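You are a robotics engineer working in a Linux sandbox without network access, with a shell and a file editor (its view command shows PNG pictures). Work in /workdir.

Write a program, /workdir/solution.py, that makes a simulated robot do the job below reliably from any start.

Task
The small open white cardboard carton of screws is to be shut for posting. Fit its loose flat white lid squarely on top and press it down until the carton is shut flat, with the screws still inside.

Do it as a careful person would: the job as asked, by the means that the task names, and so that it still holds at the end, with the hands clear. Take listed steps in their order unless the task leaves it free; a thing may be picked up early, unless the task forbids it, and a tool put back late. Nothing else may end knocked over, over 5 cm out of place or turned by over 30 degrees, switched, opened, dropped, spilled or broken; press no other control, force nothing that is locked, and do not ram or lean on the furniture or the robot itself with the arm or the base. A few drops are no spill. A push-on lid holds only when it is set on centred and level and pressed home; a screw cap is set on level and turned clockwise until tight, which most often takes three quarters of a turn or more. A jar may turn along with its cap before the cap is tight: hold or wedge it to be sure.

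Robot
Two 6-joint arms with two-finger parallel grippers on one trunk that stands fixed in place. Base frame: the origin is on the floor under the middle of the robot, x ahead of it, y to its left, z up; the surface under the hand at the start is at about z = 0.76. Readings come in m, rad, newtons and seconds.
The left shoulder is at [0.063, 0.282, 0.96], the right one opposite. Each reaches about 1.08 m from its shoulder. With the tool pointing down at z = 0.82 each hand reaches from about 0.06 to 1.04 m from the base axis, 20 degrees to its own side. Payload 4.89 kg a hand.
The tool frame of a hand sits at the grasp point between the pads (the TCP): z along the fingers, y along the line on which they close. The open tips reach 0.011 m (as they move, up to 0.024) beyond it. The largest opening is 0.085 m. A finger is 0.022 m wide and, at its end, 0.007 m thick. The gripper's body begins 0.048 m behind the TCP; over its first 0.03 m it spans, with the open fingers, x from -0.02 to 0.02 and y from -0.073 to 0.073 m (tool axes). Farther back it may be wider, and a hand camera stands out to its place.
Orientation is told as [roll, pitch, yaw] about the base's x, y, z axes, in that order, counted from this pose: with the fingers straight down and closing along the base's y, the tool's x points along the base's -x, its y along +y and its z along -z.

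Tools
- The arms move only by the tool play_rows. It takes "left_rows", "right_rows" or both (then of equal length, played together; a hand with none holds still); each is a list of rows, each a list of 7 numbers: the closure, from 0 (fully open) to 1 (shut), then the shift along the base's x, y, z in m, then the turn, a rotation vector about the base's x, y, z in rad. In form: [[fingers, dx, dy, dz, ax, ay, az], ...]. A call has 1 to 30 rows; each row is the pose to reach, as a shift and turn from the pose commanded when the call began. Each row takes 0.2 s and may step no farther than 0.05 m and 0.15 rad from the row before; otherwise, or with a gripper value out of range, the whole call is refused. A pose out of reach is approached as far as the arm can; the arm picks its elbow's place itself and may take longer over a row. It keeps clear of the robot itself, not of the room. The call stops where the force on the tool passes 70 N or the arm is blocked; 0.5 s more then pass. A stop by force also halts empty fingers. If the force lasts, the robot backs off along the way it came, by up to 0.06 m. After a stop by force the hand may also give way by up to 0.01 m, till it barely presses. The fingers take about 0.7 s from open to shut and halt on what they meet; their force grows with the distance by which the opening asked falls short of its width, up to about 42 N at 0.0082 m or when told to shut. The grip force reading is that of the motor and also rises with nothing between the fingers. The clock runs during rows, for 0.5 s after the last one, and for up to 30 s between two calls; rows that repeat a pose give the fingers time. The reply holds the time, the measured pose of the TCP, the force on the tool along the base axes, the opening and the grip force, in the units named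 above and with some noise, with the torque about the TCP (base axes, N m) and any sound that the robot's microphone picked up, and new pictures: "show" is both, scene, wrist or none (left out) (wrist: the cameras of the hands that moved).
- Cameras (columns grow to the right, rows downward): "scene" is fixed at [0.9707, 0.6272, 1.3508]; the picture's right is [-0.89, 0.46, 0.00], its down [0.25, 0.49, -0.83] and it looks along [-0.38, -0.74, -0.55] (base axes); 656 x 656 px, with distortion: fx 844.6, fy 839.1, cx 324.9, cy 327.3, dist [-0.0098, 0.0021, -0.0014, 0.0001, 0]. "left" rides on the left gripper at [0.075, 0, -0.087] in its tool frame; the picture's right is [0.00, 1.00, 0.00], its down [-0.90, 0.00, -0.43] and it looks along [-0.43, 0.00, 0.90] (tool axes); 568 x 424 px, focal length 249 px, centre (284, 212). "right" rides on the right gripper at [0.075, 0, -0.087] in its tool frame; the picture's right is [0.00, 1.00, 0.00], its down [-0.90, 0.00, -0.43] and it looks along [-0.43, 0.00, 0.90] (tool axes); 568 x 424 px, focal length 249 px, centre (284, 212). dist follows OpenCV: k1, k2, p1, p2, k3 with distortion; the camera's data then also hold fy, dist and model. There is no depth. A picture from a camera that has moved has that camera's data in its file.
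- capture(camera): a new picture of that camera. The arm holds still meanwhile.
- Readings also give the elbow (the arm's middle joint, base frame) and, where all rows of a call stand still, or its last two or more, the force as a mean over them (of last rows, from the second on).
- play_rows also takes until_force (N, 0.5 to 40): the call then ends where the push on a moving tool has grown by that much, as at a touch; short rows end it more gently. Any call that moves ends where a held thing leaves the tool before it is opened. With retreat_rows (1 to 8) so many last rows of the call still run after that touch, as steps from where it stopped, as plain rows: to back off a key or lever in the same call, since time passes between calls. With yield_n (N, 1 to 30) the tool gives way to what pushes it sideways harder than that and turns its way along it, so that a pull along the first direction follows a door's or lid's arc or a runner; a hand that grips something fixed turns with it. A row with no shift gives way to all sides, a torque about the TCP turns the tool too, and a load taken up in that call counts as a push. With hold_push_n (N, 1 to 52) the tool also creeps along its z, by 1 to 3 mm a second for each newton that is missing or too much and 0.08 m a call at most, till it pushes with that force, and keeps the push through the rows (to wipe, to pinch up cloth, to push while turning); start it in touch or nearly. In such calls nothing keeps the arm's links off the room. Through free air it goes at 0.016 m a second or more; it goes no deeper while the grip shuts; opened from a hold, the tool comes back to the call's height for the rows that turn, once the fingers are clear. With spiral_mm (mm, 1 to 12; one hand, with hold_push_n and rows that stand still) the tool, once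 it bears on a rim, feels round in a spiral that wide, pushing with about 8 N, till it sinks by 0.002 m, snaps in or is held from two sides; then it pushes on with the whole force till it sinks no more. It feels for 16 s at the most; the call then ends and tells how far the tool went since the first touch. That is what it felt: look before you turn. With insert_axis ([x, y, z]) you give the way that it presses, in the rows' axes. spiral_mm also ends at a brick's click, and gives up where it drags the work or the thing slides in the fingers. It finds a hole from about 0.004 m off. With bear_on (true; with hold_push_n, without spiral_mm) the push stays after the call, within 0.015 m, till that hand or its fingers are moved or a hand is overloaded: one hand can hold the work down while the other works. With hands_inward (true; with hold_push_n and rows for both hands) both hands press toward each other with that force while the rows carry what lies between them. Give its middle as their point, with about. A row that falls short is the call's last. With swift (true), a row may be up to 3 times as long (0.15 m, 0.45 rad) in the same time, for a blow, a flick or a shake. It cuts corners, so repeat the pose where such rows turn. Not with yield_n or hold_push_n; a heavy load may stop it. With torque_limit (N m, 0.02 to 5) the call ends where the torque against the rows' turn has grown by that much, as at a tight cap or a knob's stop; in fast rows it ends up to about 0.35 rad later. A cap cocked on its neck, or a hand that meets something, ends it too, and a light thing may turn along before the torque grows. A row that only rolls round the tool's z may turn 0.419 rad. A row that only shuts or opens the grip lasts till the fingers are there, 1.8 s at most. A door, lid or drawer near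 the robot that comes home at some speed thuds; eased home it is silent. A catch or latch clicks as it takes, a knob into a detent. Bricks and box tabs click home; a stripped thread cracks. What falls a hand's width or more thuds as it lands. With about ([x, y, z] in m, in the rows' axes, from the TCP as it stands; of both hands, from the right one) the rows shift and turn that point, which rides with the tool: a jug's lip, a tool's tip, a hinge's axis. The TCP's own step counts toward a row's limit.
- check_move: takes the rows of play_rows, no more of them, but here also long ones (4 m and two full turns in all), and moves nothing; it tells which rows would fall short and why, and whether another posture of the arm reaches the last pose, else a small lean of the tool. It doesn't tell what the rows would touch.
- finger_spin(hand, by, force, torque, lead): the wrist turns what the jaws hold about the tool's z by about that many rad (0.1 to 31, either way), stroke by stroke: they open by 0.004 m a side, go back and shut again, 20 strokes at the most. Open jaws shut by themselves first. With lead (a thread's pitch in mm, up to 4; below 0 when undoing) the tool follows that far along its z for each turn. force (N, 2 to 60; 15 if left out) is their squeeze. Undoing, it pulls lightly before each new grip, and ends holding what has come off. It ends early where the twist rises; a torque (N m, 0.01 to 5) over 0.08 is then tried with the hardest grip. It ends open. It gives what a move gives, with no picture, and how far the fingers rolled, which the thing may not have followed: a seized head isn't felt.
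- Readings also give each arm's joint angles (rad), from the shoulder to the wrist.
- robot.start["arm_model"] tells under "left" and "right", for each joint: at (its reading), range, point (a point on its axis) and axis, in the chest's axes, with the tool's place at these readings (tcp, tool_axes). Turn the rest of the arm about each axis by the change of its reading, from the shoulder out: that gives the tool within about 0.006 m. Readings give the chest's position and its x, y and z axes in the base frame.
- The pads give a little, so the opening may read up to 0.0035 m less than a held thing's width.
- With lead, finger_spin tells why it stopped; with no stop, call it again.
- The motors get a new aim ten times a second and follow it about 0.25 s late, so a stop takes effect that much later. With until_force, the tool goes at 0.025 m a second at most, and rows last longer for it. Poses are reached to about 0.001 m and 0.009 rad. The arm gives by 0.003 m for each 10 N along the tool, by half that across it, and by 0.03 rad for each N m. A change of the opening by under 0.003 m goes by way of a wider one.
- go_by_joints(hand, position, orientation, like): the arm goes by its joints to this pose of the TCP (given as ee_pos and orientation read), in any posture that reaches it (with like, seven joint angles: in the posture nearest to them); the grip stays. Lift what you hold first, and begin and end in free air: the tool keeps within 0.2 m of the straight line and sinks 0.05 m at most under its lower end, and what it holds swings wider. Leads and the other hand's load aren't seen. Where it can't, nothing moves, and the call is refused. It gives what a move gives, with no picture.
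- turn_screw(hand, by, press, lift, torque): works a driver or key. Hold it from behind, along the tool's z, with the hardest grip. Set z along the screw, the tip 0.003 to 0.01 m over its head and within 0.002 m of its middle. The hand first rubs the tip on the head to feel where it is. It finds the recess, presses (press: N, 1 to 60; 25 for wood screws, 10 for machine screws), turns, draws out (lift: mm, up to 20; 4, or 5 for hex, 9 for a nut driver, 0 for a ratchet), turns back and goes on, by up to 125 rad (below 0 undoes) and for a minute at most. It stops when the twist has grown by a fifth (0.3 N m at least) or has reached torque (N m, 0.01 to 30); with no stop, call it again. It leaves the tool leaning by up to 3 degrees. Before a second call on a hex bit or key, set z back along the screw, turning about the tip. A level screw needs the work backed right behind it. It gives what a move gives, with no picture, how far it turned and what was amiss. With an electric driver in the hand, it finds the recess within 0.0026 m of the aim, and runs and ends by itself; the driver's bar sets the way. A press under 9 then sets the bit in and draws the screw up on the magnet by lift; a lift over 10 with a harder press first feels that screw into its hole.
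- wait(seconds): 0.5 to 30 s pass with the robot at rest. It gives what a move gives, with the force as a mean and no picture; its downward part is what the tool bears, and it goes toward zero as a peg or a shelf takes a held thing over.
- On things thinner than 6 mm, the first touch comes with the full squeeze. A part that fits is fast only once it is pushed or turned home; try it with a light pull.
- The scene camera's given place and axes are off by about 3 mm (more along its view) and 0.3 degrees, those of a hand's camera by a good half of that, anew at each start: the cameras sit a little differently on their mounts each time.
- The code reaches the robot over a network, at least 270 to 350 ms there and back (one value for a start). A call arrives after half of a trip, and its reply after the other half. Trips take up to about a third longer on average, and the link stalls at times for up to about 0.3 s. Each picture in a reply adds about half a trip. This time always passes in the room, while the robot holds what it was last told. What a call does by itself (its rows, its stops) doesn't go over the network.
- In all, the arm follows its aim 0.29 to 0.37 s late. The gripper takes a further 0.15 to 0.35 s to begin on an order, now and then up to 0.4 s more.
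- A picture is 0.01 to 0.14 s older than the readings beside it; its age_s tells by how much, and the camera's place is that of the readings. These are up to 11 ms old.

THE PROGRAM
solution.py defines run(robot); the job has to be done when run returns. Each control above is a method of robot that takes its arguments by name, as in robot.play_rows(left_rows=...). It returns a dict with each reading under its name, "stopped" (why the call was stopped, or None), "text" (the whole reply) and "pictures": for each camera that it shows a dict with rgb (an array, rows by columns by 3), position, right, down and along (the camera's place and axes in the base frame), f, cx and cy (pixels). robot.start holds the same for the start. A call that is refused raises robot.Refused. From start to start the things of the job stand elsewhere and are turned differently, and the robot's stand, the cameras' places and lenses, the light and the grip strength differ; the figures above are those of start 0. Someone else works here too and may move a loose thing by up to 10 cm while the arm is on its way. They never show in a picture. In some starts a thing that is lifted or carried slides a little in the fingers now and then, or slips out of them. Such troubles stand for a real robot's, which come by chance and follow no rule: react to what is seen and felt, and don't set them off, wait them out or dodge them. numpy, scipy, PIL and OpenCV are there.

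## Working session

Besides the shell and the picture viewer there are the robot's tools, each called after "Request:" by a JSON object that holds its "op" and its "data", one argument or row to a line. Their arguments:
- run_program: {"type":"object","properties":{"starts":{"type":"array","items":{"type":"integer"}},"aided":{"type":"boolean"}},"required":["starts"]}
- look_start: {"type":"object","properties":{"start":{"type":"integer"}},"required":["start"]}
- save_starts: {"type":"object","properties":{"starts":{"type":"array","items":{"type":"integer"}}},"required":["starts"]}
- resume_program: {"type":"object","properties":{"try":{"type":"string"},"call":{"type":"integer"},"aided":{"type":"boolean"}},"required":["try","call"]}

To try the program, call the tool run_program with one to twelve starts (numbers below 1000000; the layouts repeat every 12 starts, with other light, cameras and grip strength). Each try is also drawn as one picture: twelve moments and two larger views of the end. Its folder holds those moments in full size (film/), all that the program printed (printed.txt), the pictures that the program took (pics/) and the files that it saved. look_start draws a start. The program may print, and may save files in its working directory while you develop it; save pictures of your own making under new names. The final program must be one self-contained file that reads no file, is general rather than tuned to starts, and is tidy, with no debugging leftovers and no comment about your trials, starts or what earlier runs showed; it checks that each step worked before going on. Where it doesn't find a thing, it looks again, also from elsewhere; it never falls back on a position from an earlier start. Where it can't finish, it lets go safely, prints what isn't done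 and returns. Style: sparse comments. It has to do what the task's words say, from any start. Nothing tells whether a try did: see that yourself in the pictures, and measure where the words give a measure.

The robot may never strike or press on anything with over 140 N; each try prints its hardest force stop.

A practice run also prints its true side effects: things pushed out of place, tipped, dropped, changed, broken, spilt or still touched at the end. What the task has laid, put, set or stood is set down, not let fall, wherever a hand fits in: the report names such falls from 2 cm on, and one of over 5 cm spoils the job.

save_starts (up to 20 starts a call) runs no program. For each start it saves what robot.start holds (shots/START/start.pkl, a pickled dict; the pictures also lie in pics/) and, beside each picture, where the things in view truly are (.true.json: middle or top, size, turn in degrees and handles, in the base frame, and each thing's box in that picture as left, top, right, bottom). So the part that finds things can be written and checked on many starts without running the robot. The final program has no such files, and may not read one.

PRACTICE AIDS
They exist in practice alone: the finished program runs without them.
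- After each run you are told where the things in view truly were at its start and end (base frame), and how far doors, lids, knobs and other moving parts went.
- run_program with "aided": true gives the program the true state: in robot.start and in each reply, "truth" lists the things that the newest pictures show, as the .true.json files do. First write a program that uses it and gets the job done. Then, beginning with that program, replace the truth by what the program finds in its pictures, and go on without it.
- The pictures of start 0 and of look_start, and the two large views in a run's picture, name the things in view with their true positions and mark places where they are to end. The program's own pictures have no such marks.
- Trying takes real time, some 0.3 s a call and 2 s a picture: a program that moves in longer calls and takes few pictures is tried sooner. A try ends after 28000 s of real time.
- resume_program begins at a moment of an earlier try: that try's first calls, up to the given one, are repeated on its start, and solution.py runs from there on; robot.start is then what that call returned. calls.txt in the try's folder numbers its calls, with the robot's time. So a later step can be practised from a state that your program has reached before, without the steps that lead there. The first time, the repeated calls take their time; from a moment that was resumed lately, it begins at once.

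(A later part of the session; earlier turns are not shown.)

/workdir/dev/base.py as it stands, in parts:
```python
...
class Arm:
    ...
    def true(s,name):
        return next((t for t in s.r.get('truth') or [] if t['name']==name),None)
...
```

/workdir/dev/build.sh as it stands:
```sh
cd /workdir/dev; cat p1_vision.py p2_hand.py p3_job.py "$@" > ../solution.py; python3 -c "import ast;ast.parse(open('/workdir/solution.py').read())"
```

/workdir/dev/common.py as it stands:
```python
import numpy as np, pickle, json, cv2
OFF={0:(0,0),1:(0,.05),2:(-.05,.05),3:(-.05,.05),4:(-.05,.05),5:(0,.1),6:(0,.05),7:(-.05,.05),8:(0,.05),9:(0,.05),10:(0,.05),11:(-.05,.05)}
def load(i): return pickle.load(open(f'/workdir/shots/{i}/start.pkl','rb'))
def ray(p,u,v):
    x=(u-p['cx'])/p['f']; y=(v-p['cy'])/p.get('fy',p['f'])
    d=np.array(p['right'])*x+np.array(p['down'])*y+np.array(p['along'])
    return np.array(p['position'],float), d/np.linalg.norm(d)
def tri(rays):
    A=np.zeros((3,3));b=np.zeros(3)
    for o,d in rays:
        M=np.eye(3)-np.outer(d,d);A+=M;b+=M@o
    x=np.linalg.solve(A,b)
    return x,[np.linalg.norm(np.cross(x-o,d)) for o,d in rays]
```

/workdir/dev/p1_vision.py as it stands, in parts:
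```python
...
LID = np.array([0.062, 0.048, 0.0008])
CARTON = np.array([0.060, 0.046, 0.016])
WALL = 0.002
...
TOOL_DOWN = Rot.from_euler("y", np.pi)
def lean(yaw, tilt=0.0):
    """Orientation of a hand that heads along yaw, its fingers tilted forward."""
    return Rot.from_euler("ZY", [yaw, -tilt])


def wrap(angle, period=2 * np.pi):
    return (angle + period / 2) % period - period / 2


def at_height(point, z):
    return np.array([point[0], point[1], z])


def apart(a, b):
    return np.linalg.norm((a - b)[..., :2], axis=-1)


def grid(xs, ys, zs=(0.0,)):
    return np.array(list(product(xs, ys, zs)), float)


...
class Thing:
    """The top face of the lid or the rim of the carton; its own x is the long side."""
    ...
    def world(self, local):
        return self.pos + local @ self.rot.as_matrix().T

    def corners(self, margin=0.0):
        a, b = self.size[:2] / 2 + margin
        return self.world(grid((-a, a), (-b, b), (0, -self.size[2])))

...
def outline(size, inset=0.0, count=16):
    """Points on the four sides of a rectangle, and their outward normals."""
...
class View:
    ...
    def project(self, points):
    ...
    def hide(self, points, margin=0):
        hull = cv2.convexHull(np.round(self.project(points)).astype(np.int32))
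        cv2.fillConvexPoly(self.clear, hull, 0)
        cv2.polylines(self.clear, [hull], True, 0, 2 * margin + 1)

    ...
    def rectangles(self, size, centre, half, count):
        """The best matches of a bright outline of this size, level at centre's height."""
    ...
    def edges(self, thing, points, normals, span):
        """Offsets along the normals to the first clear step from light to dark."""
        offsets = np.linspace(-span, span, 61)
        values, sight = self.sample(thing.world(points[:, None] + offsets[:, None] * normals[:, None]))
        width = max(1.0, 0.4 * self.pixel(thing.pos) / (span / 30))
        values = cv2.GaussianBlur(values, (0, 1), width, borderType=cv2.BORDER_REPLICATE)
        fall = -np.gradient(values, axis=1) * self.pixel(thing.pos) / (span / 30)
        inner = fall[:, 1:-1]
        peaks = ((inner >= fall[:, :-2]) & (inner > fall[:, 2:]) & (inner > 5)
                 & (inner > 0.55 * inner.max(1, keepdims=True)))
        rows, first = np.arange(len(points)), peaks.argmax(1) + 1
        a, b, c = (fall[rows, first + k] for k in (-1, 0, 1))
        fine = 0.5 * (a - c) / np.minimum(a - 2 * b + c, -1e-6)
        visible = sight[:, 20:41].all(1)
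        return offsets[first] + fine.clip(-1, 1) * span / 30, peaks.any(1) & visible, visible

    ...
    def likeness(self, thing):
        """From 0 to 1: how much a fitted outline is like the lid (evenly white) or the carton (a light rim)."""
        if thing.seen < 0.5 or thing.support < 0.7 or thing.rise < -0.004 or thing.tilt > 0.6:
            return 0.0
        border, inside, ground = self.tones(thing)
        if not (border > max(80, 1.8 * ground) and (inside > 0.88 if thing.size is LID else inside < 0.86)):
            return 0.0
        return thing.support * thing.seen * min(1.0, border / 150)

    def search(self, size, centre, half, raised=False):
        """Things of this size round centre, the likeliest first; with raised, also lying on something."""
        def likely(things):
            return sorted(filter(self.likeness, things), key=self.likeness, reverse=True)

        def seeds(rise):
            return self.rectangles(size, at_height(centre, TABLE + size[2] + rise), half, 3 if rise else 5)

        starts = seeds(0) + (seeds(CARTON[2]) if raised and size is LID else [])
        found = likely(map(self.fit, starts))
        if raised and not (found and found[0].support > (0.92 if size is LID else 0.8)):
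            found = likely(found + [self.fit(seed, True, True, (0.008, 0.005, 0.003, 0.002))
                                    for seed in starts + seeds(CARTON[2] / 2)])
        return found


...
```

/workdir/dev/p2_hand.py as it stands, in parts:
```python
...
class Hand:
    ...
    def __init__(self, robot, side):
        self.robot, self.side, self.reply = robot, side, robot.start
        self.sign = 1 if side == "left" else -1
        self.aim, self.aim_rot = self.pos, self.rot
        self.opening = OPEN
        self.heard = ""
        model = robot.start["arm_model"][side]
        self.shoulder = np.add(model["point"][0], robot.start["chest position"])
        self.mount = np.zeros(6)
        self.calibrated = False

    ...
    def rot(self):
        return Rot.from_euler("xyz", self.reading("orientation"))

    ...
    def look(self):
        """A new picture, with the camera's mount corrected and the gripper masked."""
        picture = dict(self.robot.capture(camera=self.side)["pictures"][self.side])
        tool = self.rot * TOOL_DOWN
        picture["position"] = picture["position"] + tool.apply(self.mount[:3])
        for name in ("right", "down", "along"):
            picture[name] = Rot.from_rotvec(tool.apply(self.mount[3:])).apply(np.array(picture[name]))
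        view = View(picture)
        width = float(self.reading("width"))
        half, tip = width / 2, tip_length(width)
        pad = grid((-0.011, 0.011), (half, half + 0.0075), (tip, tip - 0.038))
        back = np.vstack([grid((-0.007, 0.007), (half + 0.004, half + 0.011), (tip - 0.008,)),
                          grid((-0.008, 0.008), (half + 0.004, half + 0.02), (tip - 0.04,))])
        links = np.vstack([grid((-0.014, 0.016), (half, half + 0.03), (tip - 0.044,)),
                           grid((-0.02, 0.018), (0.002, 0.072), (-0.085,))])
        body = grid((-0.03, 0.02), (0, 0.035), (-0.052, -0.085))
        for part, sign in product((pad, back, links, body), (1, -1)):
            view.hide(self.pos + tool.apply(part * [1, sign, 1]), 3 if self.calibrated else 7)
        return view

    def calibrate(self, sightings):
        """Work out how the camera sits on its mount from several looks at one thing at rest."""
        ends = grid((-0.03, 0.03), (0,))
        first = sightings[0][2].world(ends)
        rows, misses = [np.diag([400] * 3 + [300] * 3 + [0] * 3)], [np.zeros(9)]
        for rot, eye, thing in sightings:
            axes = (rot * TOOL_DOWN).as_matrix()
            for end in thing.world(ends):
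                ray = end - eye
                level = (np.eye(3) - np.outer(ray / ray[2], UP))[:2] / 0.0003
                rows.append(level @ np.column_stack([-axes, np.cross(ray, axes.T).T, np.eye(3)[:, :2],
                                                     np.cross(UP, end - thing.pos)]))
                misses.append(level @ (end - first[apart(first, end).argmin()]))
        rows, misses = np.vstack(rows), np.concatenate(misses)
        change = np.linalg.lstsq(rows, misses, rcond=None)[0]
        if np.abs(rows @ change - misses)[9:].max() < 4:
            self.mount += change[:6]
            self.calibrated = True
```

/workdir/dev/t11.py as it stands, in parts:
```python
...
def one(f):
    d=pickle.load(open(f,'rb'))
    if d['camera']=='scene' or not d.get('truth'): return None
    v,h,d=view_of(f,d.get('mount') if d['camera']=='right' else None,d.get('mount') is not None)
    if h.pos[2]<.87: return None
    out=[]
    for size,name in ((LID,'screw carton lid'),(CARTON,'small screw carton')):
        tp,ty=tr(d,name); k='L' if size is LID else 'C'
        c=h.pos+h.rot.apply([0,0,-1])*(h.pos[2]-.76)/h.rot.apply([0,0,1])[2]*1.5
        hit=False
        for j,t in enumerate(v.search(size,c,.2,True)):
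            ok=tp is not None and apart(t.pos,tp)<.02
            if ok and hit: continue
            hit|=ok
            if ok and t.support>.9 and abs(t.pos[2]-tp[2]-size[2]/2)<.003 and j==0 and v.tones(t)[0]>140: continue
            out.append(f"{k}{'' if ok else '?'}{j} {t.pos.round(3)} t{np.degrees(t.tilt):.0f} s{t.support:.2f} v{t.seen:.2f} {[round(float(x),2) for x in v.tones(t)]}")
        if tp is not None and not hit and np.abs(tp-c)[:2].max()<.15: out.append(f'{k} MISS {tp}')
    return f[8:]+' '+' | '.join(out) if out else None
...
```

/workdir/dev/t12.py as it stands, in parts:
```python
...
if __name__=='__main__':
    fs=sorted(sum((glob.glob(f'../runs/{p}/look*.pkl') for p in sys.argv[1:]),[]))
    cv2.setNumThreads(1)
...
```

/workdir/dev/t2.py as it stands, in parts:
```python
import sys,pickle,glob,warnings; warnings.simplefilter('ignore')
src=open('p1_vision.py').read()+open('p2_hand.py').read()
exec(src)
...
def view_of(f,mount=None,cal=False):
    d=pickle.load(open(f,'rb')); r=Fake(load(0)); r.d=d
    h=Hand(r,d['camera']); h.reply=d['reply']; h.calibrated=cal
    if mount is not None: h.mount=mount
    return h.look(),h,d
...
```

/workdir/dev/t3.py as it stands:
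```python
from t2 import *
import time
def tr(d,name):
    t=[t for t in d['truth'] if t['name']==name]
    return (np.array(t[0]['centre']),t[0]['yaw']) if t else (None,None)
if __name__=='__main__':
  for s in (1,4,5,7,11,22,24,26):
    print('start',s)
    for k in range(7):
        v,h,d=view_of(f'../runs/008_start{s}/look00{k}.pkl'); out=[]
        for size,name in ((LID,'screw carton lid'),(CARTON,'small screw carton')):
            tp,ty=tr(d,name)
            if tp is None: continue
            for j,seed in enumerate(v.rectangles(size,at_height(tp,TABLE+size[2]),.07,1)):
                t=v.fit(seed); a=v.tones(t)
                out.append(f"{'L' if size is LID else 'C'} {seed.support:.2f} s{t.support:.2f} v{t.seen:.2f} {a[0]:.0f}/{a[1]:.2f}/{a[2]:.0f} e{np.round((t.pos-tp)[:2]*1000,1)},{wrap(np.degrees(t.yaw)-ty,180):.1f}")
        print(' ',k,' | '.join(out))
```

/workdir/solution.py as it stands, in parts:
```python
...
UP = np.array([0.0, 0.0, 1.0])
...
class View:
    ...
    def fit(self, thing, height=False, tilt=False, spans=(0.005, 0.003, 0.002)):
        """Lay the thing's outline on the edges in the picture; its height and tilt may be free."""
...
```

View /tmp/a.png

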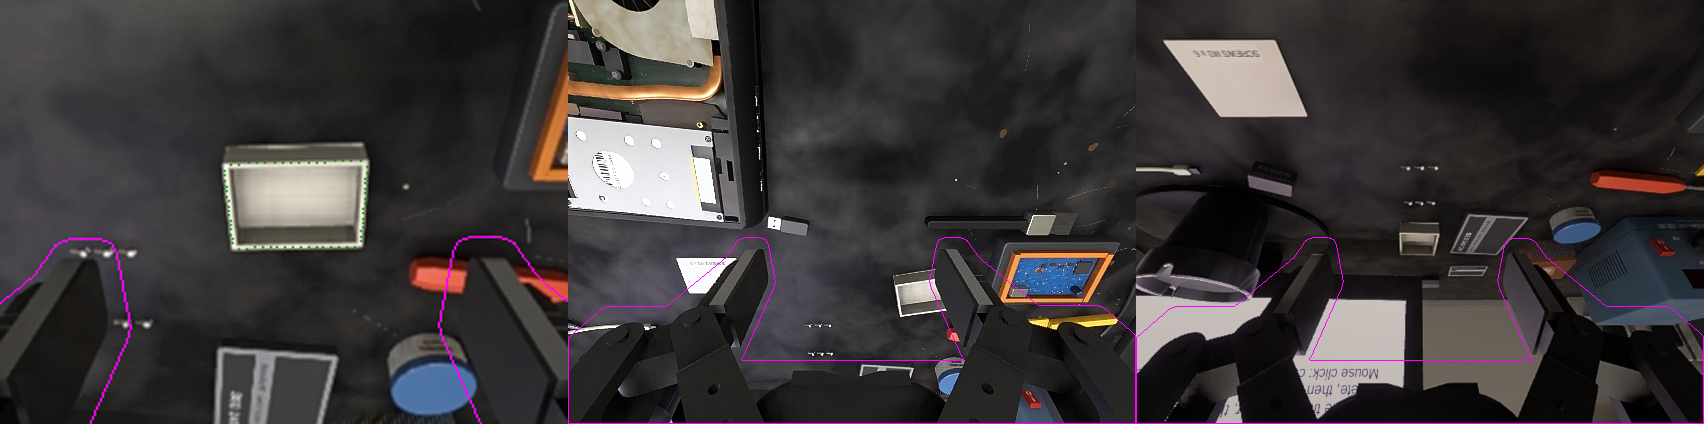

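```bash
cd /workdir/dev; python3 - <<'E'
s=open('p1_vision.py').read()
s=s.replace('"""Offsets along the normals to the first clear step from light to dark."""','"""Offsets along the normals to a clear step from light to dark; wide spans favour inner steps."""')
s=s.replace("""        rows, first = np.arange(len(points)), peaks.argmax(1) + 1
        a, b, c = (fall[rows, first + k] for k in (-1, 0, 1))""","""        best = np.where(peaks, np.abs(offsets[1:-1] + span - WALL), np.inf).argmin(1) + 1
        a, b, c = (fall[np.arange(len(points)), best + k] for k in (-1, 0, 1))""")
s=s.replace("return offsets[first] + fine","return offsets[best] + fine")
s=s.replace("""        if not (border > max(80, 1.8 * ground) and (inside > 0.88 if thing.size is LID else inside < 0.86)):
            return 0.0
""","""        dimmest = 120 if thing.size is LID and thing.rise < CARTON[2] / 2 else 80
        if not (border > max(dimmest, 1.8 * ground) and (inside > 0.88 if thing.size is LID else inside < 0.86)):
            return 0.0
""")
s=s.replace("(0.92 if size is LID else 0.8)","0.88")
open('p1_vision.py','w').write(s)
s=open('t11.py').read()
s=s.replace("            if ok and hit: continue\n","            if ok and hit: continue\n            if not ok and not(t.seen>.9 and t.support>.8): continue\n")
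s=s.replace("if tp is not None and not hit and","if 0 and")
open('t11.py','w').write(s)
E
python3 t11.py '008_*' '009_*' | cut -c1-250
```

```text
008_start1/look005.pkl C0 [1.041 0.027 0.776] t0 s0.95 v1.00 [118.89, 0.61, 18.67]
008_start11/look005.pkl C?2 [1.09  0.103 0.776] t0 s0.98 v1.00 [102.01, 0.76, 38.61]
008_start22/look003.pkl C?0 [ 1.023 -0.027  0.78 ] t5 s0.86 v1.00 [140.87, 0.69, 38.15] | C?1 [ 1.023 -0.027  0.78 ] t5 s0.86 v1.00 [140.79, 0.69, 38.18] | C2 [ 1.03  -0.027  0.776] t0 s0.70 v1.00 [137.45, 0.68, 36.79]
008_start22/look005.pkl C0 [ 1.046 -0.029  0.776] t0 s0.97 v1.00 [137.61, 0.64, 27.19] | C?1 [1.135 0.106 0.776] t0 s0.97 v1.00 [100.03, 0.81, 34.86]
008_start24/look000.pkl C0 [0.874 0.071 0.782] t1 s1.00 v1.00 [211.2, 0.51, 36.53]
008_start24/look001.pkl C1 [0.871 0.067 0.777] t5 s0.94 v0.52 [222.92, 0.36, 38.64]
008_start26/look006.pkl L0 [ 0.792 -0.079  0.758] t0 s1.00 v0.66 [253.3, 1.0, 71.94]
008_start4/look005.pkl C?1 [1.091 0.106 0.776] t0 s0.98 v1.00 [94.96, 0.69, 30.64]
008_start7/look000.pkl C0 [0.941 0.034 0.776] t8 s0.87 v0.72 [148.76, 0.85, 42.21]
008_start7/look001.pkl C?0 [0.931 0.035 0.778] t4 s0.84 v1.00 [144.97, 0.69, 31.48] | C?1 [0.931 0.035 0.778] t4 s0.83 v1.00 [145.03, 0.69, 31.43] | C?2 [0.921 0.104 0.793] t6 s0.84 v0.91 [159.88, 0.45, 28.02]
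008_start7/look005.pkl C?3 [1.087 0.104 0.776] t0 s0.97 v1.00 [85.33, 0.74, 31.03]
009_start0/look011.pkl C0 [0.878 0.062 0.777] t5 s0.81 v1.00 [135.93, 0.77, 27.32]
009_start1/look003.pkl C0 [1.031 0.02  0.773] t13 s1.00 v0.52 [94.4, 0.68, 33.54]
009_start1/look017.pkl C0 [1.037 0.028 0.776] t0 s0.97 v1.00 [129.44, 0.49, 23.31]
009_start1/look036.pkl C3 [0.811 0.039 0.78 ] t7 s1.00 v0.62 [119.04, 0.35, 23.57]
009_start1/look052.pkl L?0 [ 0.877 -0.442  0.787] t8 s0.89 v1.00 [156.03, 0.92, 16.13] | L?1 [ 0.877 -0.442  0.787] t8 s0.88 v1.00 [155.92, 0.93, 16.39]
009_start1/look066.pkl C0 [0.814 0.028 0.775] t7 s0.77 v1.00 [146.14, 0.76, 45.12]
009_start7/look003.pkl C0 [0.947 0.027 0.777] t1 s0.88 v0.50 [203.93, 0.51, 34.52]
```

```bash
cd /workdir/dev; cat > t13.py <<'E'
from t3 import *
import sys,glob
rng=np.random.default_rng(0)
def held(view,expected):
    seeds=[expected]+view.rectangles(LID,expected.pos,0.06,1)
    for seed in seeds:
        free=view.fit(seed,True,True,(0.006,0.004,0.002))
        if free.support>0.75 and abs(free.pos[2]-expected.pos[2])<0.008:
            pos=view.eye+(free.pos-view.eye)*(expected.pos[2]-view.eye[2])/(free.pos[2]-view.eye[2])
            return view.fit(replace(free,pos=pos),tilt=True,spans=(0.002,)),free
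for f in sorted(sum((glob.glob(f'../runs/{p}/look*.pkl') for p in sys.argv[1:]),[])):
    d=pickle.load(open(f,'rb'))
    if d['camera']!='right' or not d.get('truth'): continue
    lp,ly=tr(d,'screw carton lid'); cp,cy=tr(d,'small screw carton')
    v,h,d=view_of(f,d['mount'],True)
    if lp is None or lp[2]<.78 or h.pos[2]>.82: continue
    e=Thing(LID,h.pos-.0205*UP+h.rot.apply([rng.uniform(-.015,.015),0,0]),lean(h.rot.as_euler('ZYX')[0]))
    r=held(v,e)
    if not r: print(f,'NONE'); continue
    l,fr=r; o=f"{f[8:]} L e{((l.pos-lp)*1000).round(1)} y{wrap(np.degrees(l.yaw)-ly,180):.1f} s{l.support:.2f} dz{(fr.pos[2]-e.pos[2])*1000:.1f}"
    if cp is not None and .01<apart(cp,lp)<.02:
        v.hide(replace(l,size=np.array([.062,.048,.006])).corners(),4)
        for k in range(3):
            c=v.fit(Thing(CARTON,at_height(cp+rng.uniform(-.0015,.0015,3),.776),lean(np.radians(cy+rng.uniform(-1,1)))),spans=(.003,.002,.002))
            o+=f"\n      C e{((c.pos-cp)*1000).round(1)[:2]} y{wrap(np.degrees(c.yaw)-cy,180):.1f} s{c.support:.2f} v{c.seen:.2f}"
    print(o)
E
python3 t13.py '009_*'
```

```text
009_start0/look052.pkl L e[ 0.1  1.6 -0.2] y0.0 s1.00 dz2.6
009_start0/look058.pkl L e[-0.1  1.6 -0.6] y0.0 s1.00 dz2.7
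009_start0/look063.pkl L e[-0.2  1.8 -0.4] y0.0 s1.00 dz2.8
      C e[ 0.6 -0.4] y-0.0 s0.95 v0.34
      C e[ 0.6 -0.4] y-0.0 s0.91 v0.34
      C e[ 0.6 -0.4] y-0.0 s0.91 v0.34
009_start0/look068.pkl L e[-0.5  1.7 -0.4] y0.1 s1.00 dz2.7
009_start11/look051.pkl L e[ 0.1 -0.6 -0.8] y-0.4 s1.00 dz-1.0
009_start11/look054.pkl L e[ 0.3 -0.6  0.2] y0.2 s1.00 dz-0.9
009_start11/look056.pkl L e[ 0.  -0.7 -0.8] y0.2 s1.00 dz-0.9
      C e[ 0.1 -0.2] y0.2 s1.00 v0.34
      C e[ 0.1 -0.2] y0.2 s1.00 v0.34
      C e[ 0.1 -0.2] y0.2 s1.00 v0.34
009_start11/look061.pkl L e[ 0.6 -0.6 -1. ] y0.1 s1.00 dz-0.7
009_start2/look025.pkl L e[-0.7  0.6  0.1] y0.0 s1.00 dz-2.2
009_start2/look029.pkl L e[-1.   0.2 -0.9] y0.1 s1.00 dz-2.0
009_start2/look032.pkl L e[-1.  -0.3 -0.1] y0.2 s1.00 dz-2.3
      C e[-1.1 -0.2] y0.0 s0.73 v0.34
      C e[-1.1 -0.1] y0.0 s0.73 v0.34
      C e[-1.1 -0.1] y0.0 s0.73 v0.34
009_start2/look037.pkl L e[-1.5  0.1 -0.5] y-0.1 s1.00 dz-2.0
009_start2/look042.pkl L e[-0.4  0.3 -1.7] y-0.4 s1.00 dz-1.4
009_start5/look068.pkl L e[ 0.4 -0.8 -0.7] y0.3 s0.98 dz-3.0
009_start5/look074.pkl L e[-0.1 -1.2 -0. ] y0.7 s0.98 dz-2.9
009_start5/look079.pkl L e[-0.3 -1.5  0.1] y0.3 s0.98 dz-3.1
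      C e[-0.  -1.1] y0.0 s0.73 v0.34
      C e[-0.1 -1.1] y0.0 s0.73 v0.34
      C e[-0.  -1.1] y0.0 s0.73 v0.34
009_start5/look084.pkl L e[ 0.2 -6.2 -0.7] y-0.0 s0.89 dz-0.8
009_start7/look041.pkl L e[-0.7 -0.1 -0.1] y0.2 s1.00 dz-0.7
009_start7/look047.pkl L e[-0.4  0.3 -0.2] y0.5 s1.00 dz-0.5
009_start7/look052.pkl L e[-0.5  0.6  0.2] y0.3 s1.00 dz-1.0
      C e[-0.2  1. ] y0.2 s1.00 v0.34
      C e[-0.2  1. ] y0.2 s1.00 v0.34
      C e[-0.2  1. ] y0.2 s1.00 v0.34
```

```bash
cd /workdir/dev; grep -h mount ../runs/009*/out.txt; cat > t14.py <<'E'
from t3 import *
exec(open('t13.py').read().split('for f in')[0])
ims=[]
for f in ('009_start0/look063','009_start5/look079','009_start5/look084','009_start2/look032'):
    f=f'../runs/{f}.pkl'; d=pickle.load(open(f,'rb'))
    lp,ly=tr(d,'screw carton lid'); cp,cy=tr(d,'small screw carton')
    v,h,d=view_of(f,d['mount'],True); print(d['mount'],{k:x for k,x in d['pic'].items() if k in('f','cx','cy','dist','fy')})
    e=Thing(LID,h.pos-.0205*UP,lean(h.rot.as_euler('ZYX')[0])); l,fr=held(v,e); print(np.degrees(l.tilt),np.degrees(fr.tilt),l.pos-lp,fr.pos-lp)
    v.hide(replace(l,size=np.array([.062,.048,.006])).corners(),4)
    c=v.fit(Thing(CARTON,at_height(cp,.776),lean(np.radians(cy))),spans=(.003,.002,.002))
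    K=3.2; im=cv2.resize(np.uint8(v.rgb)[140:320,214:354],None,fx=K,fy=K,interpolation=cv2.INTER_CUBIC)
    for t,col in ((l,(255,0,0)),(c,(0,200,0))):
        for p in v.project(t.world(outline(t.size)[0])): cv2.circle(im,tuple(np.round((p-[214,140]+.5)*K-.5).astype(int).tolist()),1,col,-1)
    ims.append(im)
cv2.imwrite('/tmp/a.png',np.hstack(ims)[...,::-1])
E
python3 t14.py
```

```text
   mount [-1.0358  0.3587  0.3461  1.7864 -1.9056  0.672 ] True
   mount [ 2.5571  0.8122 -0.1234 -2.2455 -0.1471 -0.0172] True
   mount [-0.4238  0.7584 -0.8414 -4.3643  4.9085 -1.817 ] True
   mount [ 0.6324 -2.2452 -0.2594 -1.1106  1.2399 -0.4236] True
   mount [ 1.5354 -0.149  -0.2397 -3.6305 -1.2613  0.1098] True
   mount [ 0.064   0.6258  0.1579  0.9949 -0.328   0.1949] True
[-0.00103581  0.0003587   0.00034613  0.0017864  -0.0019056   0.00067199] {'f': 248.7, 'cx': 284.0, 'cy': 212.0}
1.2568139901766038 0.6596453066324229 [-0.00022092  0.0018121  -0.00040066] [-2.44121926e-04 -5.51101065e-05  2.44400598e-03]
[ 0.00153538 -0.000149   -0.00023966 -0.0036305  -0.00126134  0.00010976] {'f': 248.7, 'cx': 284.0, 'cy': 212.0}
0.9520390110229004 0.2704958205341822 [-2.88475039e-04 -1.48075729e-03  9.97790363e-05] [-0.0003083   0.00061585 -0.0029943 ]
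[ 0.00153538 -0.000149   -0.00023966 -0.0036305  -0.00126134  0.00010976] {'f': 248.7, 'cx': 284.0, 'cy': 212.0}
1.1067772704668524 0.3129907751242894 [ 0.00026042 -0.0008846  -0.00070055] [ 0.00027059  0.00113994 -0.00371144]
[ 0.00063235 -0.00224515 -0.00025944 -0.00111062  0.00123987 -0.00042363] {'f': 248.7, 'cx': 284.0, 'cy': 212.0}
0.21178181762913628 0.3519195047674802 [-1.01915917e-03 -2.84911841e-04 -9.94943666e-05] [ 0.00049331 -0.00050704 -0.00238821]
```

View /tmp/a.png

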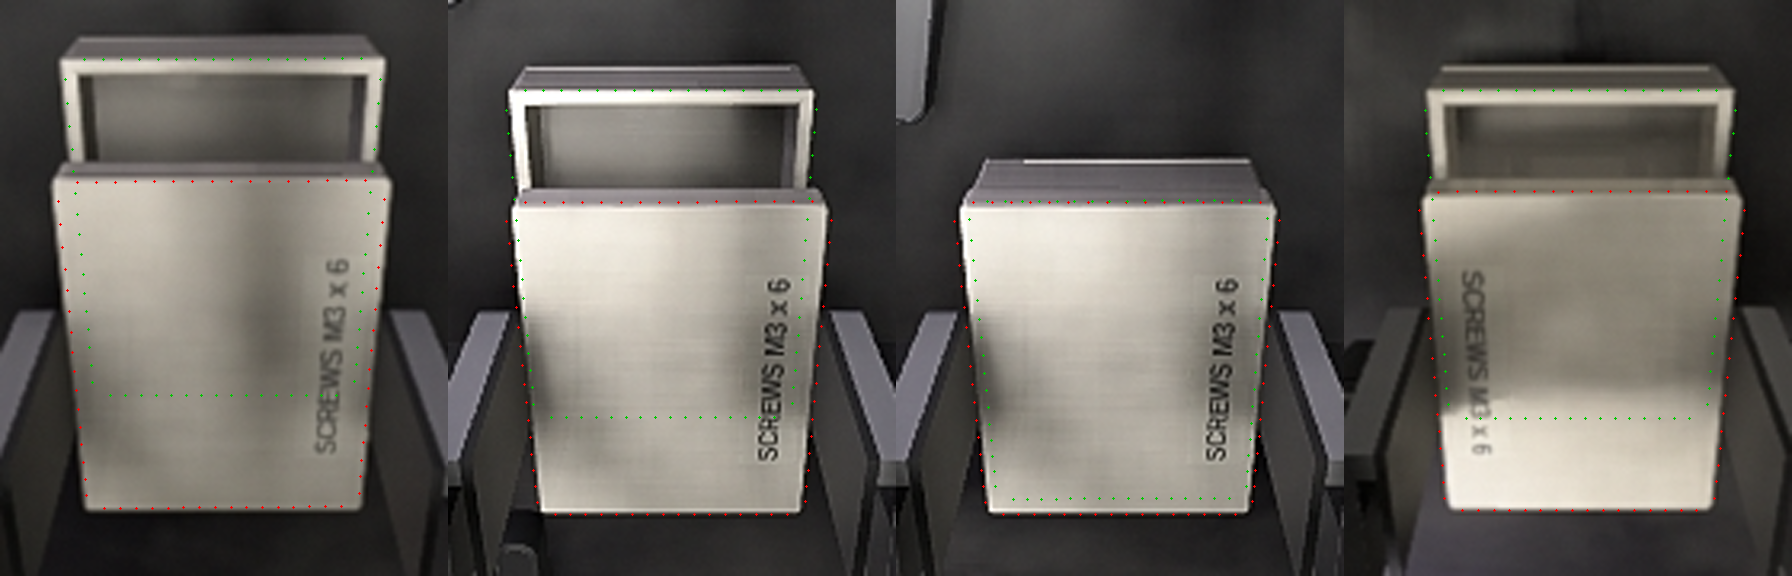

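```bash
cd /workdir; python3 - <<'E'
import json,glob
for i in range(20):
    o={}
    for f in glob.glob(f'shots/{i}/**/*.true.json',recursive=True):
        j=json.load(open(f)); j=j['things'] if isinstance(j,dict) and 'things' in j else j
        for t in j:
            if 'carton' in t['name']: o[t['name'][-6:]]=t.get('size')
    print(i,o)
E
for s in 0 2 5 7 11; do grep -B2 -m1 '= held <' runs/009_start$s/out.txt | head -1 | sed 's/  */ /g'; done; grep -c 'pick None' runs/009*/out.txt
```

```text
0 {'carton': [0.06, 0.046, 0.016], 'on lid': [0.062, 0.048, 0.002]}
1 {'carton': [0.06, 0.046, 0.016]}
2 {'carton': [0.06, 0.046, 0.016]}
3 {'carton': [0.06, 0.046, 0.016]}
4 {'carton': [0.06, 0.046, 0.016]}
5 {'carton': [0.06, 0.046, 0.016]}
6 {'carton': [0.06, 0.046, 0.016], 'on lid': [0.062, 0.048, 0.002]}
7 {'carton': [0.06, 0.046, 0.016]}
8 {'carton': [0.06, 0.046, 0.016]}
9 {'carton': [0.06, 0.046, 0.016]}
10 {'carton': [0.06, 0.046, 0.016]}
11 {'carton': [0.06, 0.046, 0.016]}
12 {'carton': [0.06, 0.046, 0.016]}
13 {'carton': [0.06, 0.046, 0.016], 'on lid': [0.062, 0.048, 0.002]}
14 {'carton': [0.06, 0.046, 0.016]}
15 {'carton': [0.06, 0.046, 0.016]}
16 {'carton': [0.06, 0.046, 0.016]}
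17 {'carton': [0.06, 0.046, 0.016]}
18 {'carton': [0.06, 0.046, 0.016]}
19 {'carton': [0.06, 0.046, 0.016]}
 51 t98 r [ 0.8391 -0.1291 0.8043] [ 0.1 0. 89.9] w 0.0475 g 1.2 F (-0.4 -0.1 -0.1) 
 24 t45 r [ 0.7897 -0.0781 0.8037] [ 0. -0.4 -90. ] w 0.0475 g 0.5 F (-0.3 -0.4 0.8) 
 67 t149 r [ 0.8402 -0.0314 0.8038] [ 0.1 0. 90. ] w 0.0476 g 1.2 F (0.0 0.5 -0.2) 
 40 t80 r [ 0.7896 -0.0793 0.8034] [ 0.2 0. -89.9] w 0.0474 g 0.8 F (0.9 -0.5 -0.5) 
 50 t107 r [ 0.7909 -0.0797 0.8037] [ 0. 0. -89.5] w 0.0478 g 1.2 F (0.3 -1.7 0.0) 
runs/009_start0/out.txt:1
runs/009_start1/out.txt:0
runs/009_start11/out.txt:1
runs/009_start2/out.txt:0
runs/009_start5/out.txt:1
runs/009_start7/out.txt:0
```

```bash
cd /workdir/dev; cat > t15.py <<'E'
from t3 import *
import glob
def sides(v,t):
    p,n=outline(t.size); o,f,vis=v.edges(t,p,n,.002); o=np.where(f,o,np.nan).reshape(4,-1); m=np.nanmedian(o,1)
    return f"{(t.size[0]+m[0]+m[1])*1000:.1f}x{(t.size[1]+m[2]+m[3])*1000:.1f}"
for D in sorted(glob.glob('../runs/009_*')):
    print(D); n=0
    for f in sorted(glob.glob(D+'/look*.pkl')):
        d=pickle.load(open(f,'rb'))
        if not d.get('truth') or d['camera']=='scene': continue
        v,h,d=view_of(f,d['mount'] if d['camera']=='right' else None,True); o=''
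        for size,name in ((LID,'screw carton lid'),(CARTON,'small screw carton')):
            tp,ty=tr(d,name)
            if tp is None: continue
            t=v.fit(Thing(size,at_height(tp,tp[2]-.0002 if size is LID else tp[2]+.008),lean(np.radians(ty))))
            if t.support>.9 and t.seen>.6: o+=f"  {name[-3:]} {sides(v,t)} d{np.linalg.norm(t.pos-v.eye):.2f} px{v.project(t.pos).round()} e{((t.pos-tp)[:2]*1000).round(1)}"
        if o and n<9: print('  ',f[-7:-4],d['camera'][0],o); n+=1
E
python3 t15.py
```

```text
../runs/009_start0
   003 r   lid 63.0x48.7 d0.22 px[294. 191.] e[-0.4  0. ]  ton 61.8x47.6 d0.31 px[530. 236.] e[-0.1  2.8]
   005 r   lid 62.9x48.9 d0.22 px[358. 169.] e[1.1 0.7]
   007 r   lid 62.9x48.5 d0.30 px[282. 162.] e[-0.7  0.1]  ton 61.7x47.7 d0.37 px[453. 195.] e[-0.5  2.1]
   009 r   lid 62.8x48.6 d0.21 px[216. 109.] e[ 0.1 -1.6]  ton 62.0x47.6 d0.28 px[331. 305.] e[0.3 1. ]
   011 r   lid 62.9x48.9 d0.22 px[283. 188.] e[ 0.9 -0.2]  ton 61.5x47.5 d0.30 px[517. 234.] e[0.8 1.8]
   013 r   lid 63.2x48.7 d0.30 px[ 47. 179.] e[ 0.8 -3.4]
   023 r   lid 63.5x49.1 d0.18 px[133. 216.] e[ 1.8 -2.8]
   028 r   lid 63.0x48.8 d0.25 px[143. 188.] e[ 0.8 -2.1]  ton 61.1x46.9 d0.21 px[282. 193.] e[ 0.8 -0.4]
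   030 r   lid 62.9x48.6 d0.22 px[282. 187.] e[ 0.8 -0.2]  ton 61.2x47.0 d0.24 px[431. 192.] e[1.  0.7]
../runs/009_start1
   003 r   lid 62.0x48.0 d0.22 px[272. 190.] e[ 3.3 -1.3]
   005 r   lid 61.8x47.7 d0.22 px[350. 171.] e[-0.5 -3. ]
   007 r   lid 62.1x48.2 d0.31 px[283. 162.] e[ 3.  -1.6]
   009 r   lid 61.9x47.9 d0.21 px[221. 112.] e[3.1 1.1]
   011 r   lid 62.1x48.1 d0.22 px[283. 187.] e[ 0.4 -0.1]  ton 60.7x46.8 d0.35 px[377. 352.] e[-1.1  0.4]
   015 r   lid 62.1x48.1 d0.21 px[166. 112.] e[ 1.  -0.6]  ton 61.3x46.9 d0.32 px[303. 274.] e[-0.9  0.3]
   017 r   lid 62.3x48.2 d0.21 px[108.  83.] e[ 1.4 -1.1]  ton 60.8x46.6 d0.31 px[282. 244.] e[-1.4  0.4]
   034 r   lid 62.3x48.0 d0.26 px[150. 219.] e[ 1.1 -0.6]
   036 r   lid 62.3x48.1 d0.21 px[102.  76.] e[ 1.1 -1. ]
../runs/009_start11
   003 r   lid 61.6x48.2 d0.22 px[281. 193.] e[ 0.8 -1.7]
   005 r   lid 61.7x47.7 d0.22 px[353. 169.] e[-1.3 -0.8]
   007 r   lid 61.8x47.8 d0.31 px[283. 163.] e[ 1.7 -2.3]  ton nanx47.4 d0.41 px[355. 296.] e[ 0.4 -2.6]
   009 r   lid 61.7x47.8 d0.21 px[219. 115.] e[ 1.9 -0.6]
   011 r   lid 61.7x47.6 d0.22 px[284. 188.] e[ 0.8 -0.1]
   013 r   lid 61.6xnan d0.20 px[93. 30.] e[ 0.8 -0.1]  ton 60.4x47.0 d0.28 px[284. 248.] e[-1.4  0.1]
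   028 r   lid 61.7x47.9 d0.24 px[152. 167.] e[0.4 0.1]  ton 59.9x45.7 d0.21 px[282. 196.] e[-0.5  0. ]
   030 r   lid 61.8x47.5 d0.22 px[281. 188.] e[0.6 0.2]  ton 60.1x46.2 d0.24 px[408. 217.] e[-0.6 -0.5]
   033 r   lid 62.0x47.6 d0.15 px[282. 233.] e[ 0.4 -0.6]
../runs/009_start2
   003 r   lid 61.4x47.3 d0.22 px[281. 187.] e[-0.2  2.4]  ton 59.6x45.8 d0.26 px[538.  69.] e[ 1.3 -0.5]
   005 r   lid 61.4x47.5 d0.22 px[358. 174.] e[ 1.5 -0.7]
   007 r   lid 61.7x47.9 d0.31 px[282. 163.] e[0.4 2.2]  ton 60.2x46.4 d0.33 px[455.  78.] e[1.5 0.3]
   009 r   lid 61.2x47.4 d0.21 px[221. 109.] e[-1.8  2.3]  ton 59.6x46.1 d0.25 px[435. 212.] e[-0.4 -0.3]
   011 r   lid 61.5x47.4 d0.22 px[283. 189.] e[-0.6  0.2]  ton 59.9x46.0 d0.26 px[538.  71.] e[ 0.5 -2.1]
   013 r   lid 61.4x47.7 d0.31 px[116. 271.] e[-2.1  1.7]  ton 59.6x45.8 d0.20 px[284. 195.] e[-1.2 -0.1]
   015 r   lid 61.5x47.8 d0.22 px[281. 190.] e[-1.   0.1]  ton 59.8x46.0 d0.26 px[533.  74.] e[ 0.1 -2.3]
   018 r   lid 61.4x47.2 d0.15 px[291. 234.] e[-0.   0.9]
   025 r   lid 61.6x47.1 d0.13 px[287. 255.] e[-0.8  0.4]
../runs/009_start5
   003 r   lid 61.0x47.6 d0.22 px[283. 191.] e[ 1.  -0.5]  ton 59.5x46.1 d0.31 px[484. 276.] e[-1.5 -4.3]
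   005 r   lid 61.0x47.2 d0.22 px[354. 172.] e[-0.5 -1.2]
   007 r   lid 61.3x47.5 d0.31 px[283. 162.] e[ 0.9 -0.8]  ton 60.0x46.2 d0.38 px[434. 227.] e[-0.6 -3.1]
   009 r   lid 61.1x47.3 d0.21 px[219. 113.] e[1.1 1. ]  ton 59.4x45.9 d0.29 px[290. 319.] e[-1.2 -2.5]
   011 r   lid 61.2x47.6 d0.22 px[284. 189.] e[-0.1 -0.2]  ton 59.6x46.2 d0.32 px[485. 274.] e[-1.9 -2.6]
   013 r   lid 61.1x47.6 d0.29 px[ 55. 176.] e[0.2 2.4]  ton 59.4x46.2 d0.26 px[283. 245.] e[-2.5  0.2]
   018 l   ton 60.1x46.1 d0.11 px[328. 151.] e[-2.2  0.3]
   022 l   ton 60.0x46.1 d0.10 px[328. 159.] e[-2.3 -0.2]
   024 l   lid 62.5x49.2 d0.30 px[ 82. 292.] e[ 0.2 -0.8]
../runs/009_start7
   003 r   lid 61.9x48.0 d0.22 px[278. 187.] e[ 0.  -0.3]
   005 r   lid 61.9x47.8 d0.22 px[355. 170.] e[-0.3 -0.3]
   007 r   lid 62.1x47.8 d0.31 px[283. 163.] e[-0. -0.]
   009 r   lid 61.8x47.9 d0.21 px[216. 113.] e[ 0.3 -0.2]
   011 r   lid 61.8x47.4 d0.22 px[282. 188.] e[-0.   0.1]
   013 r   lid 61.7xnan d0.22 px[85. 48.] e[-0.1 -0.2]  ton 60.1x46.5 d0.25 px[279. 242.] e[-1.5 -0. ]
   028 r   lid 61.9x47.6 d0.24 px[152. 165.] e[-0.2 -0.3]  ton 60.0x45.9 d0.21 px[283. 196.] e[-0.6  0.4]
   030 r   lid 61.9x47.5 d0.22 px[284. 188.] e[0.  0.1]  ton 60.3x46.4 d0.24 px[412. 218.] e[-0.1  0.3]
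   033 r   lid 61.8x47.8 d0.15 px[283. 234.] e[-0.2 -0.2]
```

```bash
cd /workdir/dev; python3 - <<'E'
s=open('p2_hand.py').read()
s=s.replace("self.mount = np.zeros(6)","self.mount = np.zeros(7)  # the camera's shift, turn and change of focal length")
s=s.replace("""            picture[name] = Rot.from_rotvec(tool.apply(self.mount[3:])).apply(np.array(picture[name]))
""","""            picture[name] = Rot.from_rotvec(tool.apply(self.mount[3:6])).apply(np.array(picture[name]))
        picture.update({name: picture[name] * (1 + self.mount[6]) for name in ("f", "fy") if name in picture})
""")
a=s.index("    def calibrate(self, sightings):")
s=s[:a]+'''    def calibrate(self, sightings):
        """Work out the camera's mount and lens from several looks at one thing at rest."""
        ends = grid((-0.03, 0.03), (0,))
        first = sightings[0][2].world(ends)
        rows, misses = [np.diag([500] * 3 + [300] * 3 + [60] + [0] * 3)], [np.zeros(10)]
        for rot, view, thing in sightings:
            axes = (rot * TOOL_DOWN).as_matrix()
            for end in thing.world(ends):
                ray = end - view.eye
                level = (np.eye(3) - np.outer(ray / ray[2], UP))[:2] / 0.0003
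                rows.append(level @ np.column_stack([
                    -axes, np.cross(ray, axes.T).T, view.axes[:2].T @ view.axes[:2] @ ray,
                    np.eye(3)[:, :2], np.cross(UP, end - thing.pos)]))
                misses.append(level @ (end - first[apart(first, end).argmin()]))
        rows, misses = np.vstack(rows), np.concatenate(misses)
        change = np.linalg.lstsq(rows, misses, rcond=None)[0]
        self.resid = np.abs(rows @ change - misses)[10:].max()
        if np.abs(rows @ change - misses)[10:].max() < 5:
            self.mount += change[:7]
            self.calibrated = True
'''
open('p2_hand.py','w').write(s)
s=open('t2.py').read()
s=s.replace("h.mount=mount","h.mount=np.r_[mount,0][:7]")
open('t2.py','w').write(s)
E
cat > t16.py <<'E'
from t3 import *
import glob
rng=np.random.default_rng(0)
def held(view,expected):
    seeds=[expected]+view.rectangles(LID,expected.pos,0.06,1)
    free=max((view.fit(seed,True,True,(0.005,0.003,0.002)) for seed in seeds),key=lambda t:t.support)
    if free.support>0.75 and abs(free.pos[2]-expected.pos[2])<0.008:
        pos=view.eye+(free.pos-view.eye)*(expected.pos[2]-view.eye[2])/(free.pos[2]-view.eye[2])
        return replace(free,pos=pos),free
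for D in sorted(glob.glob('../runs/009_*')):
    S=[]
    for n in (3,5,7,9,15 if D.endswith('t1') else 13):
        v,h,d=view_of(D+'/look%03d.pkl'%n); tp,ty=tr(d,'screw carton lid')
        t=v.fit(Thing(LID,at_height(tp,.7608),lean(np.radians(ty))),spans=(.008,.004,.002)); S.append((h.rot,v,t))
    h.calibrate(S); M=h.mount.copy(); print(D[8:],(M*1000).round(1),h.resid)
    for f in sorted(glob.glob(D+'/look*.pkl')):
        d=pickle.load(open(f,'rb'))
        if d['camera']!='right' or not d.get('truth'): continue
        lp,ly=tr(d,'screw carton lid'); cp,cy=tr(d,'small screw carton')
        v,h,d=view_of(f,M,True)
        if lp is None or lp[2]<.78 or h.pos[2]>.82: continue
        e=Thing(LID,h.pos-.0205*UP+h.rot.apply([rng.uniform(-.015,.015),0,0]),lean(h.rot.as_euler('ZYX')[0]))
        l,fr=held(v,e); o=f"  L e{((l.pos-lp)*1000).round(1)} free{((fr.pos-lp)*1000).round(1)} y{wrap(np.degrees(l.yaw)-ly,180):.1f} s{l.support:.2f} dz{(fr.pos[2]-e.pos[2])*1000:.1f}"
        if cp is not None and .01<apart(cp,lp)<.02:
            v.hide(replace(l,size=np.array([.062,.048,.006])).corners(),4)
            c=v.fit(Thing(CARTON,at_height(cp+rng.uniform(-.0015,.0015,3),.776),lean(np.radians(cy+rng.uniform(-1,1)))),spans=(.003,.002,.002))
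            o+=f"  C e{((c.pos-cp)*1000).round(1)[:2]} y{wrap(np.degrees(c.yaw)-cy,180):.1f} s{c.support:.2f} v{c.seen:.2f}"
        print(o)
E
python3 t16.py
```

```text
009_start0 [-0.7 -0.   0.6 -0.3  0.2 -0.4 10.7] 2.1261349820763353
  L e[ 0.2  0.6 -0.2] free[ 0.2 -0.2  0.8] y0.1 s1.00 dz1.0
  L e[ 0.   0.5 -0.6] free[ 0.  -0.2  0.5] y0.1 s1.00 dz1.1
  L e[-0.1  0.8 -0.4] free[-0.1 -0.1  0.9] y0.1 s1.00 dz1.3  C e[ 0.7 -0.9] y-0.0 s1.00 v0.34
  L e[-0.4  0.7 -0.4] free[-0.4 -0.1  0.8] y0.1 s1.00 dz1.2
009_start1 [ 2.8  1.   0.2 -1.2 -0.9  3.2 -1.1] 1.205499980562542
009_start11 [-0.6  0.7 -0.4 -3.7  4.3 -0.1 -4.3] 0.9664246437658872
  L e[-0.1 -0.6 -0.8] free[-0.1 -1.2 -1.6] y-0.4 s1.00 dz-0.8
  L e[ 0.1 -0.6  0.2] free[ 0.1 -1.2 -0.6] y0.1 s1.00 dz-0.8
  L e[-0.2 -0.7 -0.8] free[-0.2 -1.3 -1.6] y0.1 s1.00 dz-0.8  C e[-0.1 -0.2] y0.1 s1.00 v0.34
  L e[ 0.4 -0.7 -1. ] free[ 0.4 -1.1 -1.6] y0.0 s1.00 dz-0.6
009_start2 [ 0.3 -2.   0.4  1.4 -0.2 -1.8 -7.9] 1.1655379266234585
  L e[-0.6  0.5  0.3] free[-0.6 -0.9 -1.6] y0.1 s1.00 dz-1.9
  L e[-0.7  0.3 -0.9] free[ 0.5  0.1 -2.5] y0.1 s1.00 dz-1.6
  L e[-0.7 -0.3 -0.1] free[ 0.6 -0.4 -2. ] y0.2 s1.00 dz-1.9  C e[-0.9 -0.1] y0.2 s0.82 v0.34
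  L e[-1.2  0.1 -0.5] free[-0.2 -0.1 -2. ] y-0.1 s1.00 dz-1.5
  L e[-0.1  0.4 -1.7] free[ 0.6  0.2 -2.7] y-0.3 s1.00 dz-1.0
009_start5 [ 1.7  0.4 -1.  -0.1 -2.6  1.9 -3.5] 1.573972808993568
  L e[ 0.4 -0.2 -0.7] free[ 0.4  1.  -2.3] y0.1 s1.00 dz-1.6
  L e[-0.1 -0.6  0. ] free[-0.1  0.5 -1.6] y0.6 s1.00 dz-1.6
  L e[-0.3 -0.9  0.1] free[-0.3  0.4 -1.7] y0.1 s1.00 dz-1.8  C e[-0.1 -1. ] y-0.0 s1.00 v0.34
  L e[ 0.2 -0.4 -0.7] free[ 0.3  0.9 -2.4] y-0.3 s1.00 dz-1.7
009_start7 [ 0.1  0.8  0.7  2.  -0.7  0.6 -1.2] 0.5239218936870511
  L e[-0.7  0.3 -0.1] free[-0.7 -0.5 -1.2] y0.2 s1.00 dz-1.1
  L e[-0.4  0.7 -0.2] free[-0.5  0.  -1.1] y0.4 s1.00 dz-0.9
  L e[-0.5  0.9  0.2] free[-0.5  0.  -1.1] y0.3 s1.00 dz-1.3  C e[-0.3  1.2] y0.2 s1.00 v0.34
```

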